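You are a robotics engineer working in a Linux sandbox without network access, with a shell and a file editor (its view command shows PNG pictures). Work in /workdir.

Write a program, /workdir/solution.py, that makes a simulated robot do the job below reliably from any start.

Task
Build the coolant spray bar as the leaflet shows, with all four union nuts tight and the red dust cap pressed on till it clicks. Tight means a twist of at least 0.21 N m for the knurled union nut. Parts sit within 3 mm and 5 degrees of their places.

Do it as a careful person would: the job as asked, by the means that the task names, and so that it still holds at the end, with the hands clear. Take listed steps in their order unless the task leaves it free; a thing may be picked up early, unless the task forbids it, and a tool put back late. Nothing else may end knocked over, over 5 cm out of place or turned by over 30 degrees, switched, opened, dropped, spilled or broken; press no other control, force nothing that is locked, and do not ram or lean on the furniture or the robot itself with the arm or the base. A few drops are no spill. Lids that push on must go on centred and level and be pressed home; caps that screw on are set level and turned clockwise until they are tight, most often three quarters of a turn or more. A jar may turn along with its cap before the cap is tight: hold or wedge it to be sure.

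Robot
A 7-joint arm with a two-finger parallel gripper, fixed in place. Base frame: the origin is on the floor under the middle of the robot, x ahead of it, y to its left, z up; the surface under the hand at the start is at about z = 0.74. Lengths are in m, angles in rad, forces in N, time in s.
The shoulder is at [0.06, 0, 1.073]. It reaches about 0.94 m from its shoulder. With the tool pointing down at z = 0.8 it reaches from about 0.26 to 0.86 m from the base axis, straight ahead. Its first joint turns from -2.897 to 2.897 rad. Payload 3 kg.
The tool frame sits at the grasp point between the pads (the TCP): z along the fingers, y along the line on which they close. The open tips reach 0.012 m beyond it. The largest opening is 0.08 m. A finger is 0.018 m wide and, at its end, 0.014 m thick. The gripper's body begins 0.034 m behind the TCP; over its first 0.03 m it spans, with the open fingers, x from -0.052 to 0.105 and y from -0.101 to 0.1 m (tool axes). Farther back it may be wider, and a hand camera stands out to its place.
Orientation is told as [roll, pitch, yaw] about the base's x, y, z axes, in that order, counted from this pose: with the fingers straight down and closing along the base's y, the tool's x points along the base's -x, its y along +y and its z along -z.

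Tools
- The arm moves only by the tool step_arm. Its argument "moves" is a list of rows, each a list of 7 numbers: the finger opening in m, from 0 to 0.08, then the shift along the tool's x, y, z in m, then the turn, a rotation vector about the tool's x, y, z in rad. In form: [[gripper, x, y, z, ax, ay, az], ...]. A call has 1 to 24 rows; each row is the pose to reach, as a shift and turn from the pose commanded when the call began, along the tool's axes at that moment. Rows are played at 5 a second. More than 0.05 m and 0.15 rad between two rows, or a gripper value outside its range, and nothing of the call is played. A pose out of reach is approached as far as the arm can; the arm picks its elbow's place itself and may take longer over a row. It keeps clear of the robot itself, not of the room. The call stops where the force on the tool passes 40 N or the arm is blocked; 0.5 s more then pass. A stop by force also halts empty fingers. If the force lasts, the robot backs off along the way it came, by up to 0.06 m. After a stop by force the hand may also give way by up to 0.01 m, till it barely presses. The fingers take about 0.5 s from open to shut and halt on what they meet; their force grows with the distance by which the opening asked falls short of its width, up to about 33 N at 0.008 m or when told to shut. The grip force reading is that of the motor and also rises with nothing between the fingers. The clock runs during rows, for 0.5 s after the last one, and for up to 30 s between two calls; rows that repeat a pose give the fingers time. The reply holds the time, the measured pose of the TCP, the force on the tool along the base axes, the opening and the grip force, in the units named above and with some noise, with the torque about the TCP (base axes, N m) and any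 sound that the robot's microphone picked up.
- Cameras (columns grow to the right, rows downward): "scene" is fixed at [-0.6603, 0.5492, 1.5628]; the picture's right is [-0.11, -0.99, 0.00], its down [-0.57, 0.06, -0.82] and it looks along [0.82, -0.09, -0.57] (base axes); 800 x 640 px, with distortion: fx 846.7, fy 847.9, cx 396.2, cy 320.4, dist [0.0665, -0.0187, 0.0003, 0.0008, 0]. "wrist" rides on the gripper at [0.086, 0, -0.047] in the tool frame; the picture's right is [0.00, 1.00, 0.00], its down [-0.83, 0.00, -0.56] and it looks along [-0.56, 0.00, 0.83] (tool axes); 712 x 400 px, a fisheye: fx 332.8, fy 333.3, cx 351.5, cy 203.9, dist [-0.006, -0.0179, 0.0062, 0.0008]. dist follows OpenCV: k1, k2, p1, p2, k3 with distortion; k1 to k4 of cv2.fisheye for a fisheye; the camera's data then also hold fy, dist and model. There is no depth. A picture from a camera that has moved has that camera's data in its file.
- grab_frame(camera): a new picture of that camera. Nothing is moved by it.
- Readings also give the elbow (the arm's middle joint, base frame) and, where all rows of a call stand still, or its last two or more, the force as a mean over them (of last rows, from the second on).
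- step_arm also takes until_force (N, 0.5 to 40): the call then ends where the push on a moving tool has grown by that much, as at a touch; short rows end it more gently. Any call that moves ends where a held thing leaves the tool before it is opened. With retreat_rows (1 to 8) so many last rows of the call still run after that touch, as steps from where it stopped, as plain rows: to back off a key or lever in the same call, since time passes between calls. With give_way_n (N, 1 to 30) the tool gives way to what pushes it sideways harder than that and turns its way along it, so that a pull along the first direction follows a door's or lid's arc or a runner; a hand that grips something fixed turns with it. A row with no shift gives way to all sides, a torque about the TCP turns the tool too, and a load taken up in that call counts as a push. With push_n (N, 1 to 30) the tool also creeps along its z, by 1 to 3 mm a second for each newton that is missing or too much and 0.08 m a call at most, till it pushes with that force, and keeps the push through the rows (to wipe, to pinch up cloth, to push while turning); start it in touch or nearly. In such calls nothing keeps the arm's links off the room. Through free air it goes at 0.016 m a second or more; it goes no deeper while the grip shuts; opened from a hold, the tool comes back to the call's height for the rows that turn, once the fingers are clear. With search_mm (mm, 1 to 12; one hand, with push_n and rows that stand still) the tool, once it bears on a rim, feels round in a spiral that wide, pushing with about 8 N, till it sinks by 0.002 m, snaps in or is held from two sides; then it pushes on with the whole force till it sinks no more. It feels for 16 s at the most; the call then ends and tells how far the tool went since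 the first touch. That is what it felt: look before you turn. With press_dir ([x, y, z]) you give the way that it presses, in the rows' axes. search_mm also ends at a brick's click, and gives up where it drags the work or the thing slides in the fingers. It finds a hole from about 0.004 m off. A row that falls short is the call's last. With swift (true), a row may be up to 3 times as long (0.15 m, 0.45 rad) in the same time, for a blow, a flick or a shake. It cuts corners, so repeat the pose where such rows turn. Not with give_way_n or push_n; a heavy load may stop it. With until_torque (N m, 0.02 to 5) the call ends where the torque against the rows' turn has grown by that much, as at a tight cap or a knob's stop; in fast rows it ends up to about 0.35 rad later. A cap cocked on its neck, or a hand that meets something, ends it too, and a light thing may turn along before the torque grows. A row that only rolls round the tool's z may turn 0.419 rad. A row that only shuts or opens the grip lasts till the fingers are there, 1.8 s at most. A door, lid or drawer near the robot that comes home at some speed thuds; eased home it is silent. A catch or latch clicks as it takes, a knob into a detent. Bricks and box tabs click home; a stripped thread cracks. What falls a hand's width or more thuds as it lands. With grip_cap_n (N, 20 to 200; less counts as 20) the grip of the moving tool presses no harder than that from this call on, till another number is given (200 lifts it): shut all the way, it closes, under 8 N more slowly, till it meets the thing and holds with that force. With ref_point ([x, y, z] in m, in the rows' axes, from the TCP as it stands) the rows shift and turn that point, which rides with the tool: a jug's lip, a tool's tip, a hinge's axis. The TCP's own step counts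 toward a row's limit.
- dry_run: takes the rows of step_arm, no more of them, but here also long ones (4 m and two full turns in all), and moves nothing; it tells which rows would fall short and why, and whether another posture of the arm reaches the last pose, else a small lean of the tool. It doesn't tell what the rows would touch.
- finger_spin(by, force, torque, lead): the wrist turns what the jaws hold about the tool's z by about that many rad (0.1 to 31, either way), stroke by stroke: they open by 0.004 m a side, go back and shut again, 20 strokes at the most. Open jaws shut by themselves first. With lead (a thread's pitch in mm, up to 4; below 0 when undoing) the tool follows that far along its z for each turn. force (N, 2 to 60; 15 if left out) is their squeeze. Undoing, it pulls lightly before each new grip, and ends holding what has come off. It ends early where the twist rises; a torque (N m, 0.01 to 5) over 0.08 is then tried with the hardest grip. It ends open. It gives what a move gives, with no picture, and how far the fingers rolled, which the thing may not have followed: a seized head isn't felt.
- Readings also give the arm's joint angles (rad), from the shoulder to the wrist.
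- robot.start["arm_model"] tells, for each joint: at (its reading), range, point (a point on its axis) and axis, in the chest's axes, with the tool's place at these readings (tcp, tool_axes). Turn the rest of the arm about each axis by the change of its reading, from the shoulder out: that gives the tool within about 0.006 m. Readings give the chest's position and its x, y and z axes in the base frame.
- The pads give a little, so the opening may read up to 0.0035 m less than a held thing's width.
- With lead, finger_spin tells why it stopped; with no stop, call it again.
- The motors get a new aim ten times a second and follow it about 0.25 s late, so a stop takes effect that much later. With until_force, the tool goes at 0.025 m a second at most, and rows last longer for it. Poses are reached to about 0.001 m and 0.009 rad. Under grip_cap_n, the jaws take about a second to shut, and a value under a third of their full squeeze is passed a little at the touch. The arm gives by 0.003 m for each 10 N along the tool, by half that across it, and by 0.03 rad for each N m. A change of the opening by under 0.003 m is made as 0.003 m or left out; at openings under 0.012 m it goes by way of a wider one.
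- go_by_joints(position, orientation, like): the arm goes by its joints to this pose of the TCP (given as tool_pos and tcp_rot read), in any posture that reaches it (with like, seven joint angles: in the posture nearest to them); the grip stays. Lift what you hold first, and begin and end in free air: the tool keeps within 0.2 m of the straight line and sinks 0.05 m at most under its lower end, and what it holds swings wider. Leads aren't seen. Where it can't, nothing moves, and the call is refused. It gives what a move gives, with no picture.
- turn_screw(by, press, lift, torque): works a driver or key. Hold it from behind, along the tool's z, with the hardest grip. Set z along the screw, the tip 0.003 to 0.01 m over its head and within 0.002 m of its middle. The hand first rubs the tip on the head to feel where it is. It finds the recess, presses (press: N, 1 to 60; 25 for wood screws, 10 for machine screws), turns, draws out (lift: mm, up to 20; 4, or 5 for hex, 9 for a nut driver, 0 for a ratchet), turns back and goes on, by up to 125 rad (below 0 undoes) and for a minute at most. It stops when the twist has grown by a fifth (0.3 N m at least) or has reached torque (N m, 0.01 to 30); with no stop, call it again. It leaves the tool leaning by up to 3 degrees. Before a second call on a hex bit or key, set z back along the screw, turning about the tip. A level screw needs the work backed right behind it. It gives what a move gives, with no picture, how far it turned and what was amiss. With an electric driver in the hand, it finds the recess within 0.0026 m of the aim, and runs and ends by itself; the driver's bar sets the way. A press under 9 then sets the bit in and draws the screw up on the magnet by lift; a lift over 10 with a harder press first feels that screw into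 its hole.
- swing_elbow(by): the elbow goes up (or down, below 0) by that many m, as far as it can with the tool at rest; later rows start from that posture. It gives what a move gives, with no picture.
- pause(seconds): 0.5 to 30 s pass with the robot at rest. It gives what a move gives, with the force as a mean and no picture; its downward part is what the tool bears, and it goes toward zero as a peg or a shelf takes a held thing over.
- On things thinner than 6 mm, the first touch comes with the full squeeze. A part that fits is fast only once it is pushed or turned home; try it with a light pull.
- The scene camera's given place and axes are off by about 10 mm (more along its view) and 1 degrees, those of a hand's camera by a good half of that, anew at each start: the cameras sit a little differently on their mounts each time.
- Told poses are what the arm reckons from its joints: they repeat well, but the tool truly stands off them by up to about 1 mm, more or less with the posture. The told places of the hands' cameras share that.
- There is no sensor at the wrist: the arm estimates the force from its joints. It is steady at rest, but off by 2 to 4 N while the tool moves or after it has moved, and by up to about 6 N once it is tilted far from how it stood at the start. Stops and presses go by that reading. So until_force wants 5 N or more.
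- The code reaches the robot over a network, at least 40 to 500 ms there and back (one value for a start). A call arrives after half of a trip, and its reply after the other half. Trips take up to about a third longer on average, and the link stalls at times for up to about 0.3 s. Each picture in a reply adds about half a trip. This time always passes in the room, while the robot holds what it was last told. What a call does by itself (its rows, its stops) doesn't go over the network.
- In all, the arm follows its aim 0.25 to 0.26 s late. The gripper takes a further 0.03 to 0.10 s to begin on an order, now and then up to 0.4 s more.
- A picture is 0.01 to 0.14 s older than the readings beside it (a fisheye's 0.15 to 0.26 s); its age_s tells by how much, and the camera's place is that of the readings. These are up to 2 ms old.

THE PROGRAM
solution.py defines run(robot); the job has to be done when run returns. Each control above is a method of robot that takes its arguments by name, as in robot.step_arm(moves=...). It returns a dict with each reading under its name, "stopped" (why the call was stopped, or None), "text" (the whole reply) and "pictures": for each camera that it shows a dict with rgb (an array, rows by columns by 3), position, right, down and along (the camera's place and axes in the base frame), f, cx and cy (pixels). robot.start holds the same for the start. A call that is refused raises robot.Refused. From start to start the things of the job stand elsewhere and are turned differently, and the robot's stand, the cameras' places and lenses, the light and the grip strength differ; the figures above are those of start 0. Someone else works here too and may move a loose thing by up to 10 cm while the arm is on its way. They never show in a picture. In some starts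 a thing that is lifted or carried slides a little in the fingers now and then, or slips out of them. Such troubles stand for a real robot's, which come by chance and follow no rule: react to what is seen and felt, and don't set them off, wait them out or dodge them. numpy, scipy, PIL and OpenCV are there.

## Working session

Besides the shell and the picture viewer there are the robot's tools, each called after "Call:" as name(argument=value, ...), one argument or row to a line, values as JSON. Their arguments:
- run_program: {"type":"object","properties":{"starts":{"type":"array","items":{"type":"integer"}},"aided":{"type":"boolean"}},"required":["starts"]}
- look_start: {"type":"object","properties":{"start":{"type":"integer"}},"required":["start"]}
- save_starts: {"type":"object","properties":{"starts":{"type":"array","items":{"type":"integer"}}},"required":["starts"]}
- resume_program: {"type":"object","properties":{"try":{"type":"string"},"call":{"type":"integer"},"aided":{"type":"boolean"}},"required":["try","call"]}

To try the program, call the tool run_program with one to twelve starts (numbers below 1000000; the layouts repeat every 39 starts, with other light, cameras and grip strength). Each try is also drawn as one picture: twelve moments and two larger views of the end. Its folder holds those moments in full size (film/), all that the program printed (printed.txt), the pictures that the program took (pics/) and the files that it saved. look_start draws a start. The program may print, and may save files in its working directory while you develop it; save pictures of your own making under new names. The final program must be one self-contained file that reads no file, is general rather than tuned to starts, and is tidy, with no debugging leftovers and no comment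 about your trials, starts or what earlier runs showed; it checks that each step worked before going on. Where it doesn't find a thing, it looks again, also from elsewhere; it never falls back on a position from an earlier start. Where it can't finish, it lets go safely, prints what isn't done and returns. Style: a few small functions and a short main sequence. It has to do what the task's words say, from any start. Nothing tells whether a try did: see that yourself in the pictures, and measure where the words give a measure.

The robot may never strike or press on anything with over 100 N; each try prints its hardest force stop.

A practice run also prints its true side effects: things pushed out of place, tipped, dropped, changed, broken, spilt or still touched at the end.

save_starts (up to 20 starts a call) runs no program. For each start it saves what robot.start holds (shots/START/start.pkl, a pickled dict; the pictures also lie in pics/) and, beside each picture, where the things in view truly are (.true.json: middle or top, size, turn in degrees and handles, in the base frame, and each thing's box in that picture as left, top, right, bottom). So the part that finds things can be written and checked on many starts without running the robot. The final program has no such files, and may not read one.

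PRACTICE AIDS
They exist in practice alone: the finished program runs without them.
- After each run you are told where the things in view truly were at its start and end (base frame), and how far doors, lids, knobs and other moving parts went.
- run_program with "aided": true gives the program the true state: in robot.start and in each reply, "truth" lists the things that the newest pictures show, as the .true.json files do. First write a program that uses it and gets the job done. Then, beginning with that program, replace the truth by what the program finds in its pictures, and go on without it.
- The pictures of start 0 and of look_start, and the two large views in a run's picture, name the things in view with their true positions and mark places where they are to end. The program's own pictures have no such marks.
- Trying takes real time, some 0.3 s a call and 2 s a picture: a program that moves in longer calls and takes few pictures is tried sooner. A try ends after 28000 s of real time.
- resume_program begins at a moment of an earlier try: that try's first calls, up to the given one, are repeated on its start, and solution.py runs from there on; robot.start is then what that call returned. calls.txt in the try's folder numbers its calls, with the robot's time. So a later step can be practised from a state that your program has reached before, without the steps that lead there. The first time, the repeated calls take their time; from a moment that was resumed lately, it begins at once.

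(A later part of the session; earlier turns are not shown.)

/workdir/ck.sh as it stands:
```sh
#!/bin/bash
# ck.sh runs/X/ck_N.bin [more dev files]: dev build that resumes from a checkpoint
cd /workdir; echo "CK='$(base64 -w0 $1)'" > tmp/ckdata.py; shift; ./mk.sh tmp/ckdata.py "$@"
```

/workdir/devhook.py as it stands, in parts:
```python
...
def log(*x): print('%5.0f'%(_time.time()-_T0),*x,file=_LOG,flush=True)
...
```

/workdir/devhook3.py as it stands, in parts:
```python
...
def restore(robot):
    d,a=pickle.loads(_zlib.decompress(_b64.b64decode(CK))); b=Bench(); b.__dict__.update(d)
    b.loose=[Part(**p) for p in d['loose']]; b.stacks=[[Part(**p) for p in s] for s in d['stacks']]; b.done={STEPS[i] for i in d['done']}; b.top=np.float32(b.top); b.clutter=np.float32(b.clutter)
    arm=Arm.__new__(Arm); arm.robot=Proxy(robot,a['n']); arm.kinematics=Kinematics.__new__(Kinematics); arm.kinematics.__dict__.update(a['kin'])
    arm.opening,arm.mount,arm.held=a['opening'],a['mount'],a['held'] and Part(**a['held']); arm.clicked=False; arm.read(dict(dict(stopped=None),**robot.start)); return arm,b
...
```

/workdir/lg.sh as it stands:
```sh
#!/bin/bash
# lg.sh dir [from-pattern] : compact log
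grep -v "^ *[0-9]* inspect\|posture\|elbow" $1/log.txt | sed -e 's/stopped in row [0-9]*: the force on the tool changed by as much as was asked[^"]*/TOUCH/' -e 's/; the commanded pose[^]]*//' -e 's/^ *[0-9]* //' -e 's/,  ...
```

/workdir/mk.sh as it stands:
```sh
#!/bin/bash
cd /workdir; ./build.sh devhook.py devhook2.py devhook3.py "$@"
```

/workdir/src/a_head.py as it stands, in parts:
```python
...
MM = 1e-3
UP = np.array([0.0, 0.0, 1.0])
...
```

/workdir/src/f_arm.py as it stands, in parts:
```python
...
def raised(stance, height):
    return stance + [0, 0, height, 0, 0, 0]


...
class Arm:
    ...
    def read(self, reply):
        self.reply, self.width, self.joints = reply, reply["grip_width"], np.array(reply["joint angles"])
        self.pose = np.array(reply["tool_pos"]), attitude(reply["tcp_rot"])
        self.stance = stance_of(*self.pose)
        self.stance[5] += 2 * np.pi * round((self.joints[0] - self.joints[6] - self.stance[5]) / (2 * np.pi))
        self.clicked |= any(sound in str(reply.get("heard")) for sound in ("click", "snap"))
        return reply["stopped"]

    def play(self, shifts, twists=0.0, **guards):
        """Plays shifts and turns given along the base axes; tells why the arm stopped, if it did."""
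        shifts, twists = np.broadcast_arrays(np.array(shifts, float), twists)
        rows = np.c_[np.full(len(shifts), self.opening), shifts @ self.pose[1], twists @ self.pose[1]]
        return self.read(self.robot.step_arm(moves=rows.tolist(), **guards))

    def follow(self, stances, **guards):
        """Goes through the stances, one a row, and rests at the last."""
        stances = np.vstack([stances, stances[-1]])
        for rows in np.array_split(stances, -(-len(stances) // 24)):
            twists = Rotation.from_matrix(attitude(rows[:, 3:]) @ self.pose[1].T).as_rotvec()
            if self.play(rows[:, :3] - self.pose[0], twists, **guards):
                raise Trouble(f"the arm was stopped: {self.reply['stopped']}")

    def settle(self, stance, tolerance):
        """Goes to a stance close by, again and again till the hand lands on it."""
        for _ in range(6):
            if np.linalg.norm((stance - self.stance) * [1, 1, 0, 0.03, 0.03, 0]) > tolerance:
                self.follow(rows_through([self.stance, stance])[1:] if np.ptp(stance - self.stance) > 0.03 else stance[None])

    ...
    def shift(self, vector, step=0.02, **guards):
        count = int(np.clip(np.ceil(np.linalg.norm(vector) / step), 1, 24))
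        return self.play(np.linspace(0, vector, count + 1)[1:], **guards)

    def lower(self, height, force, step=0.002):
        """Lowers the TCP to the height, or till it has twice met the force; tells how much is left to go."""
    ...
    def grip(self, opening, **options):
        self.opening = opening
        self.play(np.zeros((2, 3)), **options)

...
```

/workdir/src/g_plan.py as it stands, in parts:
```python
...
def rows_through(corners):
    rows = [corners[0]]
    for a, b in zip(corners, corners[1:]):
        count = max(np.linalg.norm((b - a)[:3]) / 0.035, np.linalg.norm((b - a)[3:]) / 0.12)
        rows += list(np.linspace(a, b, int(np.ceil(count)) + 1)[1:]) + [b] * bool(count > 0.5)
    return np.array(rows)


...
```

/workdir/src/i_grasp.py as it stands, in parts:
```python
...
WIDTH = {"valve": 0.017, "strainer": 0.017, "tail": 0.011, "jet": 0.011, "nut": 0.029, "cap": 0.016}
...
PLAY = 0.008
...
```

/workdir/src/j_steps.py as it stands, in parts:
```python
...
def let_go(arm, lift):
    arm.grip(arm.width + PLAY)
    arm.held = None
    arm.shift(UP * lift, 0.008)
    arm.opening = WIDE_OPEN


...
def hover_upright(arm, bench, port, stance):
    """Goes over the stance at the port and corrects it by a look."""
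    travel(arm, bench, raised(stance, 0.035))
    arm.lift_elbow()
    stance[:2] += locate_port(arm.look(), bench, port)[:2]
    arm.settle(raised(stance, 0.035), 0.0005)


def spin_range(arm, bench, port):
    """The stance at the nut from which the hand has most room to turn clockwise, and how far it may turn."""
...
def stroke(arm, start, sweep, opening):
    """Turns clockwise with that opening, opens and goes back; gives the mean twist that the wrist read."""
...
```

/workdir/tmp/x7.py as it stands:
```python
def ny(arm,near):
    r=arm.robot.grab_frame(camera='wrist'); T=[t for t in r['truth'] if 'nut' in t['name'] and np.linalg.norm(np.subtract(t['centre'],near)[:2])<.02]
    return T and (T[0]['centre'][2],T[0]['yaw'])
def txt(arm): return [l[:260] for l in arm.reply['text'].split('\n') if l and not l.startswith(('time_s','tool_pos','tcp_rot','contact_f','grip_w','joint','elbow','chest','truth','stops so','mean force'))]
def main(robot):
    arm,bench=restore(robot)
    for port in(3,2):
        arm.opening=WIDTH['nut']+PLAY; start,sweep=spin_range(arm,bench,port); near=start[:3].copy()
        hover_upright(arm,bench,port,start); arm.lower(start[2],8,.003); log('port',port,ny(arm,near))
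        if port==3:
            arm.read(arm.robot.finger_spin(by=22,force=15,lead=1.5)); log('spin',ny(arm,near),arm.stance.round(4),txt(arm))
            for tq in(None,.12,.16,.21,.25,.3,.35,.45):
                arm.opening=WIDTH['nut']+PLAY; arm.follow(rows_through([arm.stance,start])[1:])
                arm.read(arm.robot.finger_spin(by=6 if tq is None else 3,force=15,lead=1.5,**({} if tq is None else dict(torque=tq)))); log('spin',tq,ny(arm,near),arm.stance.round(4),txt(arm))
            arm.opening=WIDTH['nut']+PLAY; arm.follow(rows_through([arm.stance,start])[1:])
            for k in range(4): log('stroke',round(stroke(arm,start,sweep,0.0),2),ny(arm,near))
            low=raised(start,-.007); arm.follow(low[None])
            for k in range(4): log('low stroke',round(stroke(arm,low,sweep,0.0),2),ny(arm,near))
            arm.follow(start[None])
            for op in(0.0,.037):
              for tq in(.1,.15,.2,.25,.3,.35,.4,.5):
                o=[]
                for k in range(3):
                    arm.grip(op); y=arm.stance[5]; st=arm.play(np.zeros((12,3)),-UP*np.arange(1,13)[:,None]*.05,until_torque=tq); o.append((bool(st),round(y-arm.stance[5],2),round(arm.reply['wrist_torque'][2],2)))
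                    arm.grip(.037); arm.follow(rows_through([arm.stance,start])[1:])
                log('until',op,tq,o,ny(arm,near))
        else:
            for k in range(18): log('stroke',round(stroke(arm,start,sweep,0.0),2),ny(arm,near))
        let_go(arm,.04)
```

```bash
cd /workdir && W=420 ./lg.sh runs/037_start27 | grep -v "^ *>"
```

```text
  spin [0.392 0.346 0.809 0.    0.    1.134] 1.92
  port [0.2,-0.7,-0.3]
  lower 0.8088 left -0.6 t694.1 [0.3926,0.3462,0.8082] F[1.2,1.2,0.7] w0.0373 []
port 3 (0.801,15.0)
spin (0.797,38.0) [ 0.3914  0.3442  0.806  -0.003  -0.004  -1.682 ] ['wrist_torque: [-0.02,0.08,-0.01]','grip_force: 0.1','fingers rolled: 18.5','strokes: 7']
spin None (0.796,54.0) [ 0.3914  0.3438  0.8074 -0.014  -0.005   1.417 ] ['wrist_torque: [-0.09,-0.06,-0.03]','grip_force: 0.1','fingers rolled: 6.004','strokes: 4']
spin 0.12 (0.795,15.0) [0.3923 0.3455 0.8087 0.002  0.     1.101 ] ['wrist_torque: [0.01,-0.03,0.08]','grip_force: 0.1','fingers rolled: 0.559','strokes: 2','stopped: the twist at the wrist rose to the torque asked for']
spin 0.16 (0.795,5.0) [ 0.3928  0.3448  0.8087  0.     -0.002   0.808 ] ['wrist_torque: [-0.02,-0.05,0.0]','grip_force: 0.0','fingers rolled: 0.035','strokes: 2','stopped: the twist at the wrist rose to the torque asked for']
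spin 0.21 (0.795,2.0) [ 0.391   0.3436  0.8085 -0.004   0.002   0.245 ] ['wrist_torque: [0.2,0.15,-0.05]','grip_force: 0.0','fingers rolled: 3.002','strokes: 4']
spin 0.25 (0.795,0.0) [ 0.3926  0.3449  0.8087 -0.002  -0.007   0.248 ] ['wrist_torque: [0.07,-0.06,-0.08]','grip_force: 0.0','fingers rolled: 3.002','strokes: 4']
spin 0.3 (0.795,-2.0) [0.3906 0.3444 0.8085 0.     0.002  0.229 ] ['wrist_torque: [0.01,-0.22,0.06]','grip_force: 0.0','fingers rolled: 3.002','strokes: 3']
spin 0.35 (0.795,-3.0) [ 0.3906  0.3447  0.8095 -0.002   0.002   0.227 ] ['wrist_torque: [0.01,-0.04,-0.06]','grip_force: 0.0','fingers rolled: 3.002','strokes: 3']
spin 0.45 (0.795,-3.0) [ 0.3909  0.3444  0.8091 -0.002   0.      0.229 ] ['wrist_torque: [0.02,-0.02,-0.18]','grip_force: 0.1','fingers rolled: 3.002','strokes: 3']
stroke 0.16 (0.795,-4.0)
stroke 0.14 (0.795,-6.0)
stroke 0.2 (0.795,-7.0)
stroke 0.12 (0.795,-8.0)
low stroke 0.15 (0.795,-8.0)
low stroke 0.21 (0.795,-9.0)
low stroke 0.02 (0.795,-9.0)
low stroke 0.16 (0.795,-10.0)
until 0.0 0.1 [(True,np.float64(0.02),-0.33),(True,np.float64(0.01),-0.09),(True,np.float64(0.01),-0.35)] (0.795,-10.0)
until 0.0 0.15 [(True,np.float64(0.01),-0.23),(True,np.float64(0.02),-0.26),(True,np.float64(0.02),-0.19)] (0.795,-9.0)
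until 0.0 0.2 [(True,np.float64(0.02),-0.01),(True,np.float64(0.01),-0.2),(True,np.float64(0.01),-0.1)] (0.795,-9.0)
until 0.0 0.25 [(True,np.float64(0.17),-0.05),(True,np.float64(0.23),-0.07),(True,np.float64(0.18),-0.02)] (0.795,-9.0)
until 0.0 0.3 [(False,np.float64(0.59),0.19),(False,np.float64(0.59),0.2),(False,np.float64(0.59),0.17)] (0.795,-11.0)
until 0.0 0.35 [(True,np.float64(0.23),0.02),(False,np.float64(0.6),0.3),(False,np.float64(0.59),0.11)] (0.795,-12.0)
until 0.0 0.4 [(False,np.float64(0.59),0.2),(False,np.float64(0.59),0.27),(True,np.float64(0.27),-0.17)] (0.795,-12.0)
until 0.0 0.5 [(True,np.float64(0.12),-0.07),(False,np.float64(0.59),0.08),(False,np.float64(0.59),0.19)] (0.795,-13.0)
until 0.037 0.1 [(False,np.float64(0.6),0.06),(False,np.float64(0.6),0.01),(False,np.float64(0.6),-0.15)] (0.795,-13.0)
until 0.037 0.15 [(False,np.float64(0.6),-0.13),(False,np.float64(0.6),-0.04),(False,np.float64(0.59),-0.26)] (0.795,-13.0)
until 0.037 0.2 [(False,np.float64(0.6),-0.02),(False,np.float64(0.6),-0.05),(False,np.float64(0.59),-0.07)] (0.795,-13.0)
until 0.037 0.25 [(False,np.float64(0.6),-0.14),(False,np.float64(0.6),0.0),(False,np.float64(0.6),-0.21)] (0.795,-13.0)
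until 0.037 0.3 [(False,np.float64(0.61),-0.08),(False,np.float64(0.6),0.05),(False,np.float64(0.6),-0.01)] (0.795,-13.0)
until 0.037 0.35 [(False,np.float64(0.6),-0.15),(False,np.float64(0.6),-0.13),(False,np.float64(0.6),-0.12)] (0.795,-13.0)
until 0.037 0.4 [(False,np.float64(0.6),0.14),(False,np.float64(0.6),-0.07),(False,np.float64(0.6),-0.07)] (0.795,-13.0)
until 0.037 0.5 [(False,np.float64(0.6),0.01),(False,np.float64(0.6),0.01),(False,np.float64(0.6),-0.02)] (0.795,-13.0)
  twists [0.16,0.14,0.2,0.12,0.15,0.21,0.02,0.15]
  spin [0.447 0.356 0.809 0.    0.    1.222] 1.92
  port [-0.0,-0.8,-0.2]
  lower 0.8088 left -0.1 t1376.5 [0.4478,0.3555,0.8087] F[-0.6,0.6,1.5] w0.037 []
port 2 (0.801,-96.0)
stroke -0.12 (0.801,154.0)
stroke -0.17 (0.8,44.0)
stroke -0.16 (0.8,-66.0)
stroke -0.13 (0.8,-176.0)
stroke -0.1 (0.799,74.0)
stroke -0.06 (0.799,-36.0)
stroke -0.17 (0.798,-146.0)
stroke -0.03 (0.798,104.0)
stroke -0.04 (0.797,-6.0)
stroke -0.01 (0.797,-115.0)
stroke 0.08 (0.796,147.0)
stroke -0.12 (0.796,63.0)
stroke -0.01 (0.796,-7.0)
stroke -0.04 (0.795,-111.0)
stroke 0.2 (0.795,-115.0)
stroke 0.21 (0.795,-117.0)
stroke 0.24 (0.795,-118.0)
stroke 0.22 (0.795,-119.0)
  twists [-0.11,-0.17,-0.15,-0.13,-0.1,-0.07,-0.17,-0.03,-0.04,-0.01,0.09,-0.12,-0.01,-0.04,0.2,0.21,0.23,0.23]
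end 1577.5
```

```bash
cd /workdir
python3 - <<'EOF'
s=open('tmp/x7.py').read(); s=s[:s.index('def main')]
s+='''def main(robot):
    arm,bench=restore(robot); port=3
    arm.opening=WIDTH['nut']+PLAY; start,sweep=spin_range(arm,bench,port); near=start[:3].copy()
    hover_upright(arm,bench,port,start); arm.lower(start[2],8,.003); log('port',port,ny(arm,near))
    arm.read(arm.robot.finger_spin(by=31,force=15,lead=1.5)); log('spin',ny(arm,near),arm.stance.round(4),txt(arm))
    def home(st): arm.grip(.037); arm.follow(rows_through([arm.stance,st])[1:]); arm.settle(st,.0004)
    home(start)
    for k in range(4): log('stroke',round(stroke(arm,start,sweep,0.0),2),ny(arm,near))
    def F(): return round(arm.reply['contact_force'][2],1)
    arm.grip(0.0); log('grip',arm.reply['grip_force'],arm.width); o=[]
    for k in range(12): arm.shift(-UP*.001); o.append((round(float(arm.stance[2]*1e3),1),F()))
    log('push',o); o=[]
    home(start)
    for tip in(17,18,19,20,21,22):
        st=start.copy(); st[2]=.784+.012+tip*MM; home(st); arm.grip(0.0); o.append((tip,round(float(arm.stance[2]*1e3-796),1),arm.width))
    log('widths',o)
    for tip,push in((20,.005),(20,.008),(21.5,.005),(21.5,.008),(19,.006)):
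        st=start.copy(); st[2]=.784+.012+tip*MM; home(st); arm.grip(0.0); w=arm.width
        arm.shift(-UP*push,.001); o=[(F(),arm.width)]
        for k in range(4):
            s=arm.play(np.zeros((4,3)),-UP*np.arange(1,5)[:,None]*.1); o.append((F(),arm.width,round(arm.reply['wrist_torque'][2],2),round(float(arm.stance[2]*1e3-796),1),s))
        arm.shift(UP*push,.002); home(raised(st,.003)); log('cone',tip,push,w,o,ny(arm,near))
    let_go(arm,.04)
'''
open('tmp/x7.py','w').write(s)
EOF
./ck.sh runs/023_start27/ck_439.bin tmp/x7.py
```

```text
1743 solution.py
```

Call:
resume_program(
  try="023_start27",
  call=439,
  aided=true,
)

```text
start 27: the program ran to its end; ended at 973 s after 167 calls; force stops 1, the hardest at 40 N; side effects: none; picture: runs/038_start27/film.png
truly, at the start (base frame, m): spray bar body middle [0.479, 0.362, 0.766], turned -169.0 degrees; white check valve middle [0.347, 0.419, 0.751], turned -58.0 degrees; steel hose tail middle [0.218, 0.486, 0.761], turned -177.0 degrees; blue strainer middle [0.417, 0.5, 0.751], turned -155.0 degrees; brass spray jet middle [0.24, 0.427, 0.752], turned -75.0 degrees; blue strainer middle [0.194, 0.605, 0.756], turned 88.0 degrees; brass spray jet middle [0.378, 0.534, 0.767], turned -84.0 degrees; blue strainer middle [0.28, 0.52, 0.756], turned -10.0 degrees; brass spray jet middle [0.298, 0.375, 0.752], turned 43.0 degrees; knurled union nut middle [0.597, 0.108, 0.769], turned 23.0 degrees; knurled union nut middle [0.717, 0.148, 0.769], turned 152.0 degrees; knurled union nut middle [0.719, 0.323, 0.751], turned -95.0 degrees; knurled union nut middle [0.689, 0.012, 0.769], turned 16.0 degrees; red dust cap middle [0.787, 0.076, 0.767], turned 165.0 degrees; black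 parts board middle [0.687, 0.117, 0.749], turned -42.0 degrees
truly, at the end (base frame, m): spray bar body middle [0.478, 0.361, 0.766], turned -169.0 degrees; steel hose tail middle [0.564, 0.377, 0.819], turned 133.0 degrees; brass spray jet middle [0.392, 0.345, 0.81], turned -146.0 degrees; brass spray jet middle [0.447, 0.355, 0.81], turned -79.0 degrees; brass spray jet middle [0.502, 0.365, 0.81], turned 11.0 degrees; knurled union nut middle [0.565, 0.377, 0.801], turned 24.0 degrees; knurled union nut middle [0.502, 0.365, 0.801], turned 151.0 degrees; knurled union nut middle [0.447, 0.355, 0.801], turned -96.0 degrees; knurled union nut middle [0.392, 0.344, 0.795], turned -82.0 degrees; black parts board middle [0.29, 0.573, 0.749], turned -45.0 degrees; black parts board middle [0.687, 0.117, 0.749], turned -42.0 degrees; spray bar leaflet middle [0.782, 0.543, 0.873], turned -58.0 degrees
```

```bash
cd /workdir && W=420 ./lg.sh runs/038_start27 | grep -v "^ *>"
```

```text
  spin [0.392 0.346 0.809 0.    0.    1.134] 1.92
  port [-0.0,-0.9,-0.4]
  lower 0.8088 left 0.1 t700.4 [0.3922,0.3444,0.8089] F[-2.5,0.5,-0.6] w0.0373 []
port 3 (0.801,15.0)
spin (0.797,39.0) [ 0.3917  0.3436  0.8048 -0.007  -0.002  -1.667 ] ['wrist_torque: [-0.12,0.04,0.11]','grip_force: 0.0','fingers rolled: 18.5','strokes: 7']
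stroke -0.1 (0.797,-71.0)
stroke 0.03 (0.796,179.0)
stroke 0.04 (0.796,69.0)
stroke 0.13 (0.795,-1.0)
grip 30.1 0.029
push [(808.8,0.8),(808.8,3.9),(808.8,6.5),(808.8,8.9),(808.8,11.7),(808.8,13.6),(808.8,15.4),(808.4,16.9),(807.0,17.2),(805.6,16.8),(805.2,17.8),(804.5,18.3)]
widths [(17,17.0,0.0288),(18,18.4,0.0288),(19,19.4,0.0288),(20,19.8,0.0288),(21,24.3,0.0108),(22,24.3,0.0108)]
cone 20 0.005 0.0288 [(13.1,0.0288),(6.4,0.0288,0.24,17.0,None),(3.0,0.029,0.17,16.0,None),(2.1,0.0285,0.19,15.4,None),(0.1,0.029,0.16,14.9,None)] (0.795,-2.0)
cone 20 0.008 0.0255 [(20.0,0.0258),(17.6,0.026,0.06,20.3,None),(17.5,0.0258,0.25,20.3,None),(19.3,0.026,0.32,20.4,None),(22.0,0.0258,0.16,20.3,None)] (0.795,-4.0)
cone 21.5 0.005 0.0106 [(16.7,0.0108),(17.7,0.0108,0.08,23.4,None),(17.1,0.0108,-0.11,23.3,None),(17.3,0.0106,0.0,23.4,None),(16.4,0.011,0.18,23.1,None)] (0.795,-50.0)
cone 21.5 0.008 0.0108 [(20.9,0.0108),(20.8,0.0108,-0.1,23.0,None),(21.1,0.0108,0.18,23.2,None),(22.4,0.0108,0.22,22.9,None),(24.5,0.0108,0.12,22.9,None)] (0.795,-81.0)
cone 19 0.006 0.0285 [(12.3,0.0285),(7.3,0.0288,0.26,16.1,None),(4.0,0.0288,0.3,15.0,None),(2.9,0.0288,0.31,14.5,None),(5.1,0.029,0.36,14.5,None)] (0.795,-82.0)
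  twists [-0.1,0.03,0.04,0.13]
end 972.6
```

```bash
cd /workdir && wc -l src/* && cat mk.sh build.sh ck.sh lg.sh
```

```text
   86 src/a_head.py
   93 src/b_shape.py
  153 src/c_view.py
  102 src/d_big.py
  119 src/e_part.py
  129 src/f_arm.py
  178 src/g_plan.py
  158 src/h_survey.py
  178 src/i_grasp.py
  285 src/j_steps.py
  104 src/k_main.py
 1585 total
#!/bin/bash
cd /workdir; ./build.sh devhook.py devhook2.py devhook3.py "$@"
#!/bin/bash
# build.sh [dev files...] : solution.py = src + given dev files
cd /workdir; cat src/*.py "$@" > solution.py; python3 -c "import ast;ast.parse(open('solution.py').read())" && wc -l solution.py
#!/bin/bash
# ck.sh runs/X/ck_N.bin [more dev files]: dev build that resumes from a checkpoint
cd /workdir; echo "CK='$(base64 -w0 $1)'" > tmp/ckdata.py; shift; ./mk.sh tmp/ckdata.py "$@"
#!/bin/bash
# lg.sh dir [from-pattern] : compact log
grep -v "^ *[0-9]* inspect\|posture\|elbow" $1/log.txt | sed -e 's/stopped in row [0-9]*: the force on the tool changed by as much as was asked[^"]*/TOUCH/' -e 's/; the commanded pose[^]]*//' -e 's/^ *[0-9]* //' -e 's/, /,/g' | sed -e "s/stopped in row [0-9]*: //" | grep -v "^ *done \(insert\|tighten\|is_seated True\|recover\)" | awk -v p="${2:-.}" '$0~p{f=1} f' | cut -c1-${W:-230}
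```

```bash
cd /workdir && cat src/j_steps.py src/k_main.py
```

```text
# ---------------------------------------------------------------- handling a part

def above(arm, stance, opening):
    """The stance lifted till the hand and its load are over all that may lie loose."""
    return raised(stance, max(0.02, -headroom(stance[None], opening, [arm.held.cloud] if arm.held else [])[0]))


def refit(view, part):
    """The resting part, moved a little to where the view shows it."""
    tilt, azimuth = np.arccos(np.clip(part.axis[2], -1, 1)), np.arctan2(part.axis[1], part.axis[0])

    def pose_of(x):
        return rest_pose(part.kind, part.floor - part.sunk, *x, tilt)

    place = align([view], part.outline, pose_of, [*part.middle[:2], azimuth], [MM, MM, 0.05], (6, 4, 3, 2))
    return weigh([view], Part(part.kind, pose_of(place), part.sunk))


def find_in_hand(view, held):
    """The held part, in the tool frame, as the view shows it; it may have slid down or turned between the pads.

    One view tells little about distance and lean, so the simplest change that explains the picture is preferred."""
    known = held_pose(hold_of(held.pose) * [1, 0, 1, 1])
    pivot = to_world(known, UP * np.clip(to_local(known, 0.003 * UP)[2], *WAIST[held.kind]))
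    across, down = unit(np.cross([0, 1, 0], pivot - CAMERA[0])), unit(-view.tool[1][2] * [1, 0, 1])
    down = down if abs(down @ across) > 0.35 else across

    def moved(way, slide, aside, lean):
        pose = compose((pivot + slide * way + [0, aside, 0], about(1, lean)), (known[0] - pivot, known[1]))
        return Part(held.kind, compose(view.tool, pose))

    def fit(way, start, give=0.002):
        x = align([view], held.outline, lambda x: moved(way, *x).pose, start, [MM, 0.3 * MM, give], (4, 3, 2, 2))
        return weigh([view], moved(way, *x))

    def likeliest(leans, count):
        starts = grid(np.arange(-3, 15) * MM, [0], np.radians(leans))
        return sorted(starts, key=lambda x: best_shift([view], moved(down, *x), np.zeros((1, 3)))[0])[-count:]

    fits = [(0, moved(across, 0, 0, 0))] + [(part.evidence, part) for part in [fit(across, np.zeros(3))]]
    fits += [(0.8 * part.evidence - 2, part) for part in (fit(down, x) for x in likeliest([0], 3))]
    if max(part.fit for _, part in fits) < 0.36:
        turned = (fit(down, x, 0.1) for x in likeliest(range(-56, 57, 7), 4))
        fits += [(0.5 * part.evidence - 2, part) for part in turned]
    best = max(fits, key=lambda entry: entry[0])[1]
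    return Part(held.kind, relative(view.tool, best.pose), fit=best.fit)


def pick(arm, bench, move):
    """Checks that the part is still there, takes it and lifts it."""
    part, arm.opening = move.part, WIDE_OPEN
    travel(arm, bench, above(arm, move.pick, WIDE_OPEN))
    arm.lift_elbow()
    seen = refit(arm.look().without([other.cloud for other in bench.loose if other is not part]), part)
    bench.loose.remove(part)
    if seen.fit < 0.2 or np.linalg.norm(seen.middle - part.middle) > 0.004:
        inspect(arm, bench, part.middle[:2])
        raise Trouble(f"the {part.kind} is not where it was")
    stance = stance_of(*compose(seen.pose, relative(rest_like(part, seen), (move.pick[:3], attitude(move.pick[3:])))))
    stance[5] = move.pick[5] + (stance[5] - move.pick[5] + np.pi) % (2 * np.pi) - np.pi
    arm.grip(move.width + PLAY)
    top = raised(stance, arm.stance[2] - stance[2])
    arm.settle(top, 0.0006)
    arm.lower(stance[2] + 0.008, 9, 0.004)
    if arm.lower(stance[2], 7) < 0.002:
        arm.grip(0.0)
    if arm.opening or not (0.005 if move.floor else move.width - 0.0025) < arm.width < move.width + 0.0025:
        arm.grip(move.width + PLAY)
        arm.shift(UP * (top[2] - arm.stance[2]))
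        inspect(arm, bench, part.middle[:2])
        raise Trouble(f"the fingers missed the {part.kind}")
    arm.held = Part(part.kind, relative(arm.pose, seen.pose))
    if arm.shift(0.02 * UP, 0.005):
        raise Trouble(f"the {part.kind} did not come up")


def rest_like(part, other):
    """The part's pose, spun about its axis to be most like the other's."""
    spin = other.pose[1].T @ part.pose[1]
    return part.pose[0], part.pose[1] @ about(2, -np.arctan2(spin[1, 0] - spin[0, 1], spin[0, 0] + spin[1, 1]))


def put_down(arm, bench, stance, floor):
    """Lowers the held part to the floor under the stance and lets go of it."""
    top = above(arm, stance, arm.width)
    travel(arm, bench, top)
    spot = to_world(arm.pose, arm.held.middle)[:2]
    height = arm.stance[2] - (headroom(arm.stance[None], arm.width, [arm.held.cloud])[0] + LOOSE_TOP - floor) + 0.0007
    arm.lower(height + 0.008, 9, 0.004)
    arm.lower(height, 6)
    let_go(arm, top[2] - height)
    inspect(arm, bench, spot)


def let_go(arm, lift):
    arm.grip(arm.width + PLAY)
    arm.held = None
    arm.shift(UP * lift, 0.008)
    arm.opening = WIDE_OPEN


def locate_port(view, bench, port):
    """How far this view puts the port from its noted place; the arm's reckoning is a little off in every posture."""
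    view = view.without([part.cloud for part in bench.fitted])

    def pose_of(x):
        return bench.bar[0] + x[:3], about(2, x[3]) @ bench.bar[1]

    pose = pose_of(align([view], bar_outline, pose_of, np.zeros(4), [0.3 * MM] * 3 + [0.002], (6, 4, 3, 2)))
    hits = edge_hits([view], bar_outline, pose)
    if hits.sum() < 0.2 * len(hits):
        raise BarMoved("the bar is not where it was")
    return to_world(pose, PORTS[port]) - to_world(bench.bar, PORTS[port])


def locate_seated(view, part, shift, spread):
    """How far the view puts the seated part from its noted place, or None if it does not show it there."""
    def pose_of(x):
        return part.pose[0] + x, part.pose[1]

    found = align([view], part.outline, pose_of, shift, np.multiply(spread, MM), (5, 3, 2, 2))
    fit = weigh([view], Part(part.kind, pose_of(found), part.sunk)).fit
    return found if fit > 0.33 and np.linalg.norm(found - shift) < 0.002 else None


def is_seated(arm, bench, part, port):
    """Whether the part sits at the port: by a look from where the hand is, or else from other sides."""
    views = []
    for _ in range(3):
        near = np.linalg.norm(arm.pose[0] - part.middle) < 0.08 and not views
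        views.append(arm.look() if near else look_at(arm, bench, part.middle, 0.14, views))
        if locate_seated(views[-1], part, locate_port(views[-1], bench, port), (0.4, 0.4, 1)) is not None:
            return True
    return False


def find_perched(arm, bench, kind, port):
    """Looks for a part that has missed its seat, or jumped from it, and is still on top of the port."""
    seat = seated(bench, kind, port)
    views = look_round(arm, bench, seat.middle, 0.14)
    floors = seat.pose[0][2] + np.arange(0, ENTRY[kind] - SEAT[kind] + MM, 0.004)
    parts = [identify(views, [kind], seat.middle[:2], floors, leaning) for leaning in (False, True)]
    bench.loose += sorted((part for part in parts if part.fit > 0.33), key=lambda part: part.evidence)[-1:]


def take_aim(arm, bench, port):
    """The stance that seats the held part, from a look at it and at the port."""
    view, kind = arm.look(), arm.held.kind
    held = arm.held = find_in_hand(view, arm.held)
    view = view.without([to_world(arm.pose, held.cloud)])
    shift = locate_port(view, bench, port)
    if kind in ("nut", "cap"):
        found = locate_seated(view, bench.stacks[port][1], shift, (0.4, 0.4, 0.05))
        shift = shift if found is None else found
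    stance = stances_for(seated(bench, kind, port).pose[0] + shift, [arm.stance[5]], 0, hold_of(held.pose))[0]
    stance[5] = arm.stance[5]
    if room_for(arm, bench, raised(stance, 0.002)[None], arm.width + PLAY, bench.stacks[port])[0][0] < 0:
        raise Trouble(f"the {kind} has slid too far in the fingers")
    return stance


def insert(arm, bench, move, port):
    """Brings the held part over the port and lowers it to its seat, feeling for the hole where it has to."""
    kind = move.part.kind
    depth = ENTRY["cap" if (kind, port) == ("nut", 0) else kind] - SEAT[kind]
    travel(arm, bench, raised(move.place, depth + 0.014))
    arm.lift_elbow()
    for _ in range(3):
        seat = take_aim(arm, bench, port)
        hover, before = raised(seat, depth + 0.007), arm.stance
        arm.settle(hover, 0.00035)
        if np.linalg.norm((hover - before) * [1, 1, 0, 0.03, 0.03, 0]) < 0.002:
            break
    height = seat[2] + (0.006 if kind == "cap" else 0.0005)
    left = arm.lower(height, 6)
    if left > 0.0018:
        arm.play(np.zeros((3, 3)), push_n=6, search_mm=3.5, press_dir=(-UP @ arm.pose[1]).tolist())
        left = arm.lower(height, 6)
    if left > 0.0018:
        raise Trouble(f"the {kind} does not go in")
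    let_go(arm, 0.035)


def hover_upright(arm, bench, port, stance):
    """Goes over the stance at the port and corrects it by a look."""
    travel(arm, bench, raised(stance, 0.035))
    arm.lift_elbow()
    stance[:2] += locate_port(arm.look(), bench, port)[:2]
    arm.settle(raised(stance, 0.035), 0.0005)


def spin_range(arm, bench, port):
    """The stance at the nut from which the hand has most room to turn clockwise, and how far it may turn."""
    step, top = np.radians(5), to_world(bench.bar, PORTS[port])
    stances = stances_for(top + UP * 0.0165, np.arange(72) * step, 0, np.zeros(4))
    stances = stances[np.argsort(-stances[:, 5])]
    costs = strain(arm, bench, stances, WIDTH["nut"], bench.stacks[port])
    costs += np.cos(stances[:, 5] - place_of(bench.bar)[2] + np.pi / 2) ** 2
    for count in (22, 16, 10):
        sums = np.lib.stride_tricks.sliding_window_view(costs, count + 1).sum(1)
        if np.isfinite(sums.min()):
            return stances[sums.argmin()], count * step
    raise Trouble("there is no room to turn the nut")


def stroke(arm, start, sweep, opening):
    """Turns clockwise with that opening, opens and goes back; gives the mean twist that the wrist read."""
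    arm.grip(opening)
    twists, shares = [], np.linspace(0, 0.5, 8)[1:, None]
    for _ in range(2):
        if arm.play(-UP * shares * sweep * 0.0003, -UP * shares * sweep):
            raise Trouble("the hand was stopped while turning the nut")
        twists.append(arm.reply["wrist_torque"][2])
    arm.grip(WIDTH["nut"] + PLAY)
    arm.follow(rows_through([arm.stance, start])[1:])
    return np.mean(twists)


def tighten(arm, bench, kind, port):
    """Turns the nut down, stroke by stroke with the hardest grip, till the twist stays high."""
    arm.opening = WIDTH["nut"] + PLAY
    start, sweep = spin_range(arm, bench, port)
    hover_upright(arm, bench, port, start)
    idle = np.mean([stroke(arm, raised(start, 0.035), sweep, arm.opening) for _ in range(3)])
    arm.settle(raised(start, 0.035), 0.0005)
    if arm.lower(start[2], 8, 0.003) > 0.002:
        raise Trouble("the fingers cannot get round the nut")
    twists = [0.0] * 4
    while np.mean(twists[-4:]) < NUT_TORQUE and len(twists) < 12 + 34 / sweep:
        twists.append(stroke(arm, start, sweep, 0.0) - idle)
    let_go(arm, 0.04)
    nut = seated(bench, kind, port, THREAD)
    if np.mean(twists[-4:]) < 0.7 * NUT_TORQUE or not is_seated(arm, bench, nut, port):
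        raise Trouble("the nut does not get tight")
    bench.stacks[port][2] = nut


def press(arm, bench, kind, port):
    """Presses on the cap with the closed fingertips, harder and harder, and listens for the click."""
    arm.opening, cap = 0.0, bench.stacks[port][-1]
    stances = stances_for(cap.pose[0] + UP * (cap.shape.height + FINGERTIP), ALL_ROUND, 0, np.zeros(4))
    stance = stances[strain(arm, bench, stances, 0.0, bench.stacks[port]).argmin()]
    hover_upright(arm, bench, port, stance)
    arm.lower(stance[2] + 0.003, 6)
    for _ in range(20):
        if arm.shift(-0.0015 * UP, 0.0003) or arm.reply["contact_force"][2] > (12 if arm.clicked else 28):
            break
    arm.shift(UP * 0.06, 0.008)
    arm.grip(WIDE_OPEN)
    if not (arm.clicked and is_seated(arm, bench, cap, port)):
        raise Trouble("the cap does not click")


def berth_for(bench, home):
    """The pose near home, with a free way to it, that brings the bar's ports well within reach; the least move."""
    rim, options = box_skin(-PLATE_SIZE * [500, 500, -1000], PLATE_SIZE * [500, 500, 1000], 8), []
    for length, aside, spin in grid([0.015, 0.025, 0.035, 0.044], np.radians([0, -20, 20, -40, 40]), np.radians([0, -12, 12, -24, 24])):
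        pose = home[0] - about(2, bearing_of(home[0]) + aside)[:, 0] * length, about(2, spin) @ home[1]
        way = np.array([to_world((bench.bar[0] + share * (pose[0] - bench.bar[0]), about(2, share * spin) @ home[1]), rim)
                        for share in (0.33, 0.67, 1)])
        crowding = 0.008 - bench.gaps(way, ["bar"], 0.008).min()
        beyond = max(reach_of(to_world(pose, PORTS)).max() - 0.775, 0)
        options.append((10 * beyond + 30 * crowding + length + 0.1 * abs(spin), pose))
    return min(options, key=lambda option: option[0])[1]


def drag_bar(arm, bench, berth):
    """Takes the bar by its middle and slides it to the berth."""
    arm.opening = 0.06
    stances = stances_for(bench.bar[0] + UP * 0.032, place_of(bench.bar)[2] + np.array([0, np.pi]), 0, np.zeros(4))
    gap, joint_room = room_for(arm, bench, stances, arm.opening)
    if gap.max() < 0.002:
        raise Trouble("there is no room to take hold of the bar")
    stance = stances[np.argmax(joint_room * (gap >= 0.002))]
    travel(arm, bench, raised(stance, 0.06))
    arm.settle(raised(stance, 0.06), 0.001)
    if arm.lower(stance[2], 9, 0.004) < 0.003:
        arm.grip(0.0)
        shares = np.linspace(0, 1, 17)[1:, None]
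        twist = Rotation.from_matrix(berth[1] @ bench.bar[1].T).as_rotvec()
        arm.play(shares * (berth[0] - bench.bar[0]) * [1, 1, 0] + 0.003 * UP, shares * twist)
        arm.lower(stance[2] - 0.001, 6)
        bench.move_bar(berth)
    let_go(arm, 0.07)

# ---------------------------------------------------------------- the job

def place(arm, bench, kind, port):
    """Seats a part of the kind at the port, after any moves that this needs first."""
    arm.clicked = False
    if kind == "nut" and not is_seated(arm, bench, bench.stacks[port][-1], port):
        raise Trouble(f"the {bench.stacks[port][-1].kind} does not stand upright")
    for _ in range(4):
        take_stock(arm, bench, [kind])
        move = next(filter(None, moves_towards(arm, bench, kind, port)), None)
        if not move:
            bench.loose = [part for part in bench.loose if part.kind != kind]
            break
        pick(arm, bench, move)
        if move.floor:
            put_down(arm, bench, move.place, move.floor)
            continue
        insert(arm, bench, move, port)
        bench.stacks[port].append(seated(bench, kind, port))
        if not is_seated(arm, bench, bench.stacks[port][-1], port):
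            raise Trouble(f"the {kind} is not seated")
        return
    raise Trouble(f"there is no {kind} that can be taken")


def prepare(arm, bench, *_):
    """Finds everything, and draws the bar nearer if a port is out of reach."""
    survey(arm, bench)
    take_stock(arm, bench, WIDTH)
    bench.home = bench.home or bench.bar
    for _ in range(2):
        if reach_of(to_world(bench.bar, PORTS)).max() > 0.792 and not any(bench.stacks):
            drag_bar(arm, bench, berth_for(bench, bench.home))
            survey(arm, bench)


STEPS = ([(prepare, "body", 0), (place, "valve", 0)] + [(place, "strainer", port) for port in (1, 2, 3)]
         + [(place, "tail", 0)] + [(place, "jet", port) for port in (1, 2, 3)]
         + [(action, "nut", port) for action in (place, tighten) for port in range(4)]
         + [(place, "cap", 0), (press, "cap", 0)])


def steps_left(bench):
    return [step for step in STEPS if step not in bench.done]


def back_off(arm, bench):
    """Lifts the hand and lays down whatever is in the fingers."""
    if not arm.held and arm.opening < arm.width - 0.003:
        arm.grip(min(arm.width + PLAY, WIDE_OPEN))
    arm.shift(UP * max(0.88 - arm.stance[2], 0.01), 0.008)
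    if arm.held and arm.width > 0.005:
        floor, x, y = next(free_spots(bench, arm.stance[:2]))
        stances = stances_for([x, y, floor + 0.02], ALL_ROUND, 0, np.zeros(4))
        put_down(arm, bench, stances[strain(arm, bench, stances, arm.width).argmin()], floor)
    arm.held, arm.opening = None, WIDE_OPEN


def review(arm, bench, port):
    """Notes which of the port's parts are really in place, from the top down."""
    stack = bench.stacks[port]
    captive = 3 * ((place, "nut", port) in bench.done)
    while True:
        for kind in STACKS[port][len(stack):][:1]:
            if is_missing(bench, kind):
                find_perched(arm, bench, kind, port)
        if len(stack) <= captive or bench.perched(port) or is_seated(arm, bench, stack[-1], port):
            break
        bench.done.discard((place, stack.pop().kind, port))
    bench.done |= {(place, part.kind, port) for part in stack}


def work(arm, bench):
    """Does the steps in their order; a step that goes wrong is tried again, a few times."""
    failures, upset = Counter(), None
    while steps_left(bench) and max(failures.values(), default=0) < 6:
        action, kind, port = step = steps_left(bench)[0]
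        try:
            if upset is not None:
                back_off(arm, bench)
                if action is not prepare:
                    review(arm, bench, upset)
                upset = None
            else:
                action(arm, bench, kind, port)
                bench.done.add(step)
        except (Trouble, arm.robot.Refused) as trouble:
            print(f"port {port + 1}: {trouble}")
            failures[step] += 1
            upset = port
            if isinstance(trouble, BarMoved):
                bench.done.discard(STEPS[0])


def run(robot):
    arm, bench = Arm(robot), Bench()
    work(arm, bench)
    with suppress(Trouble, robot.Refused):
        back_off(arm, bench)
    arm.opening = WIDE_OPEN
    arm.shift(UP * 0.08)
    for action, kind, port in steps_left(bench):
        print(f"not done: {action.__name__} the {kind} (port {port + 1})")
```

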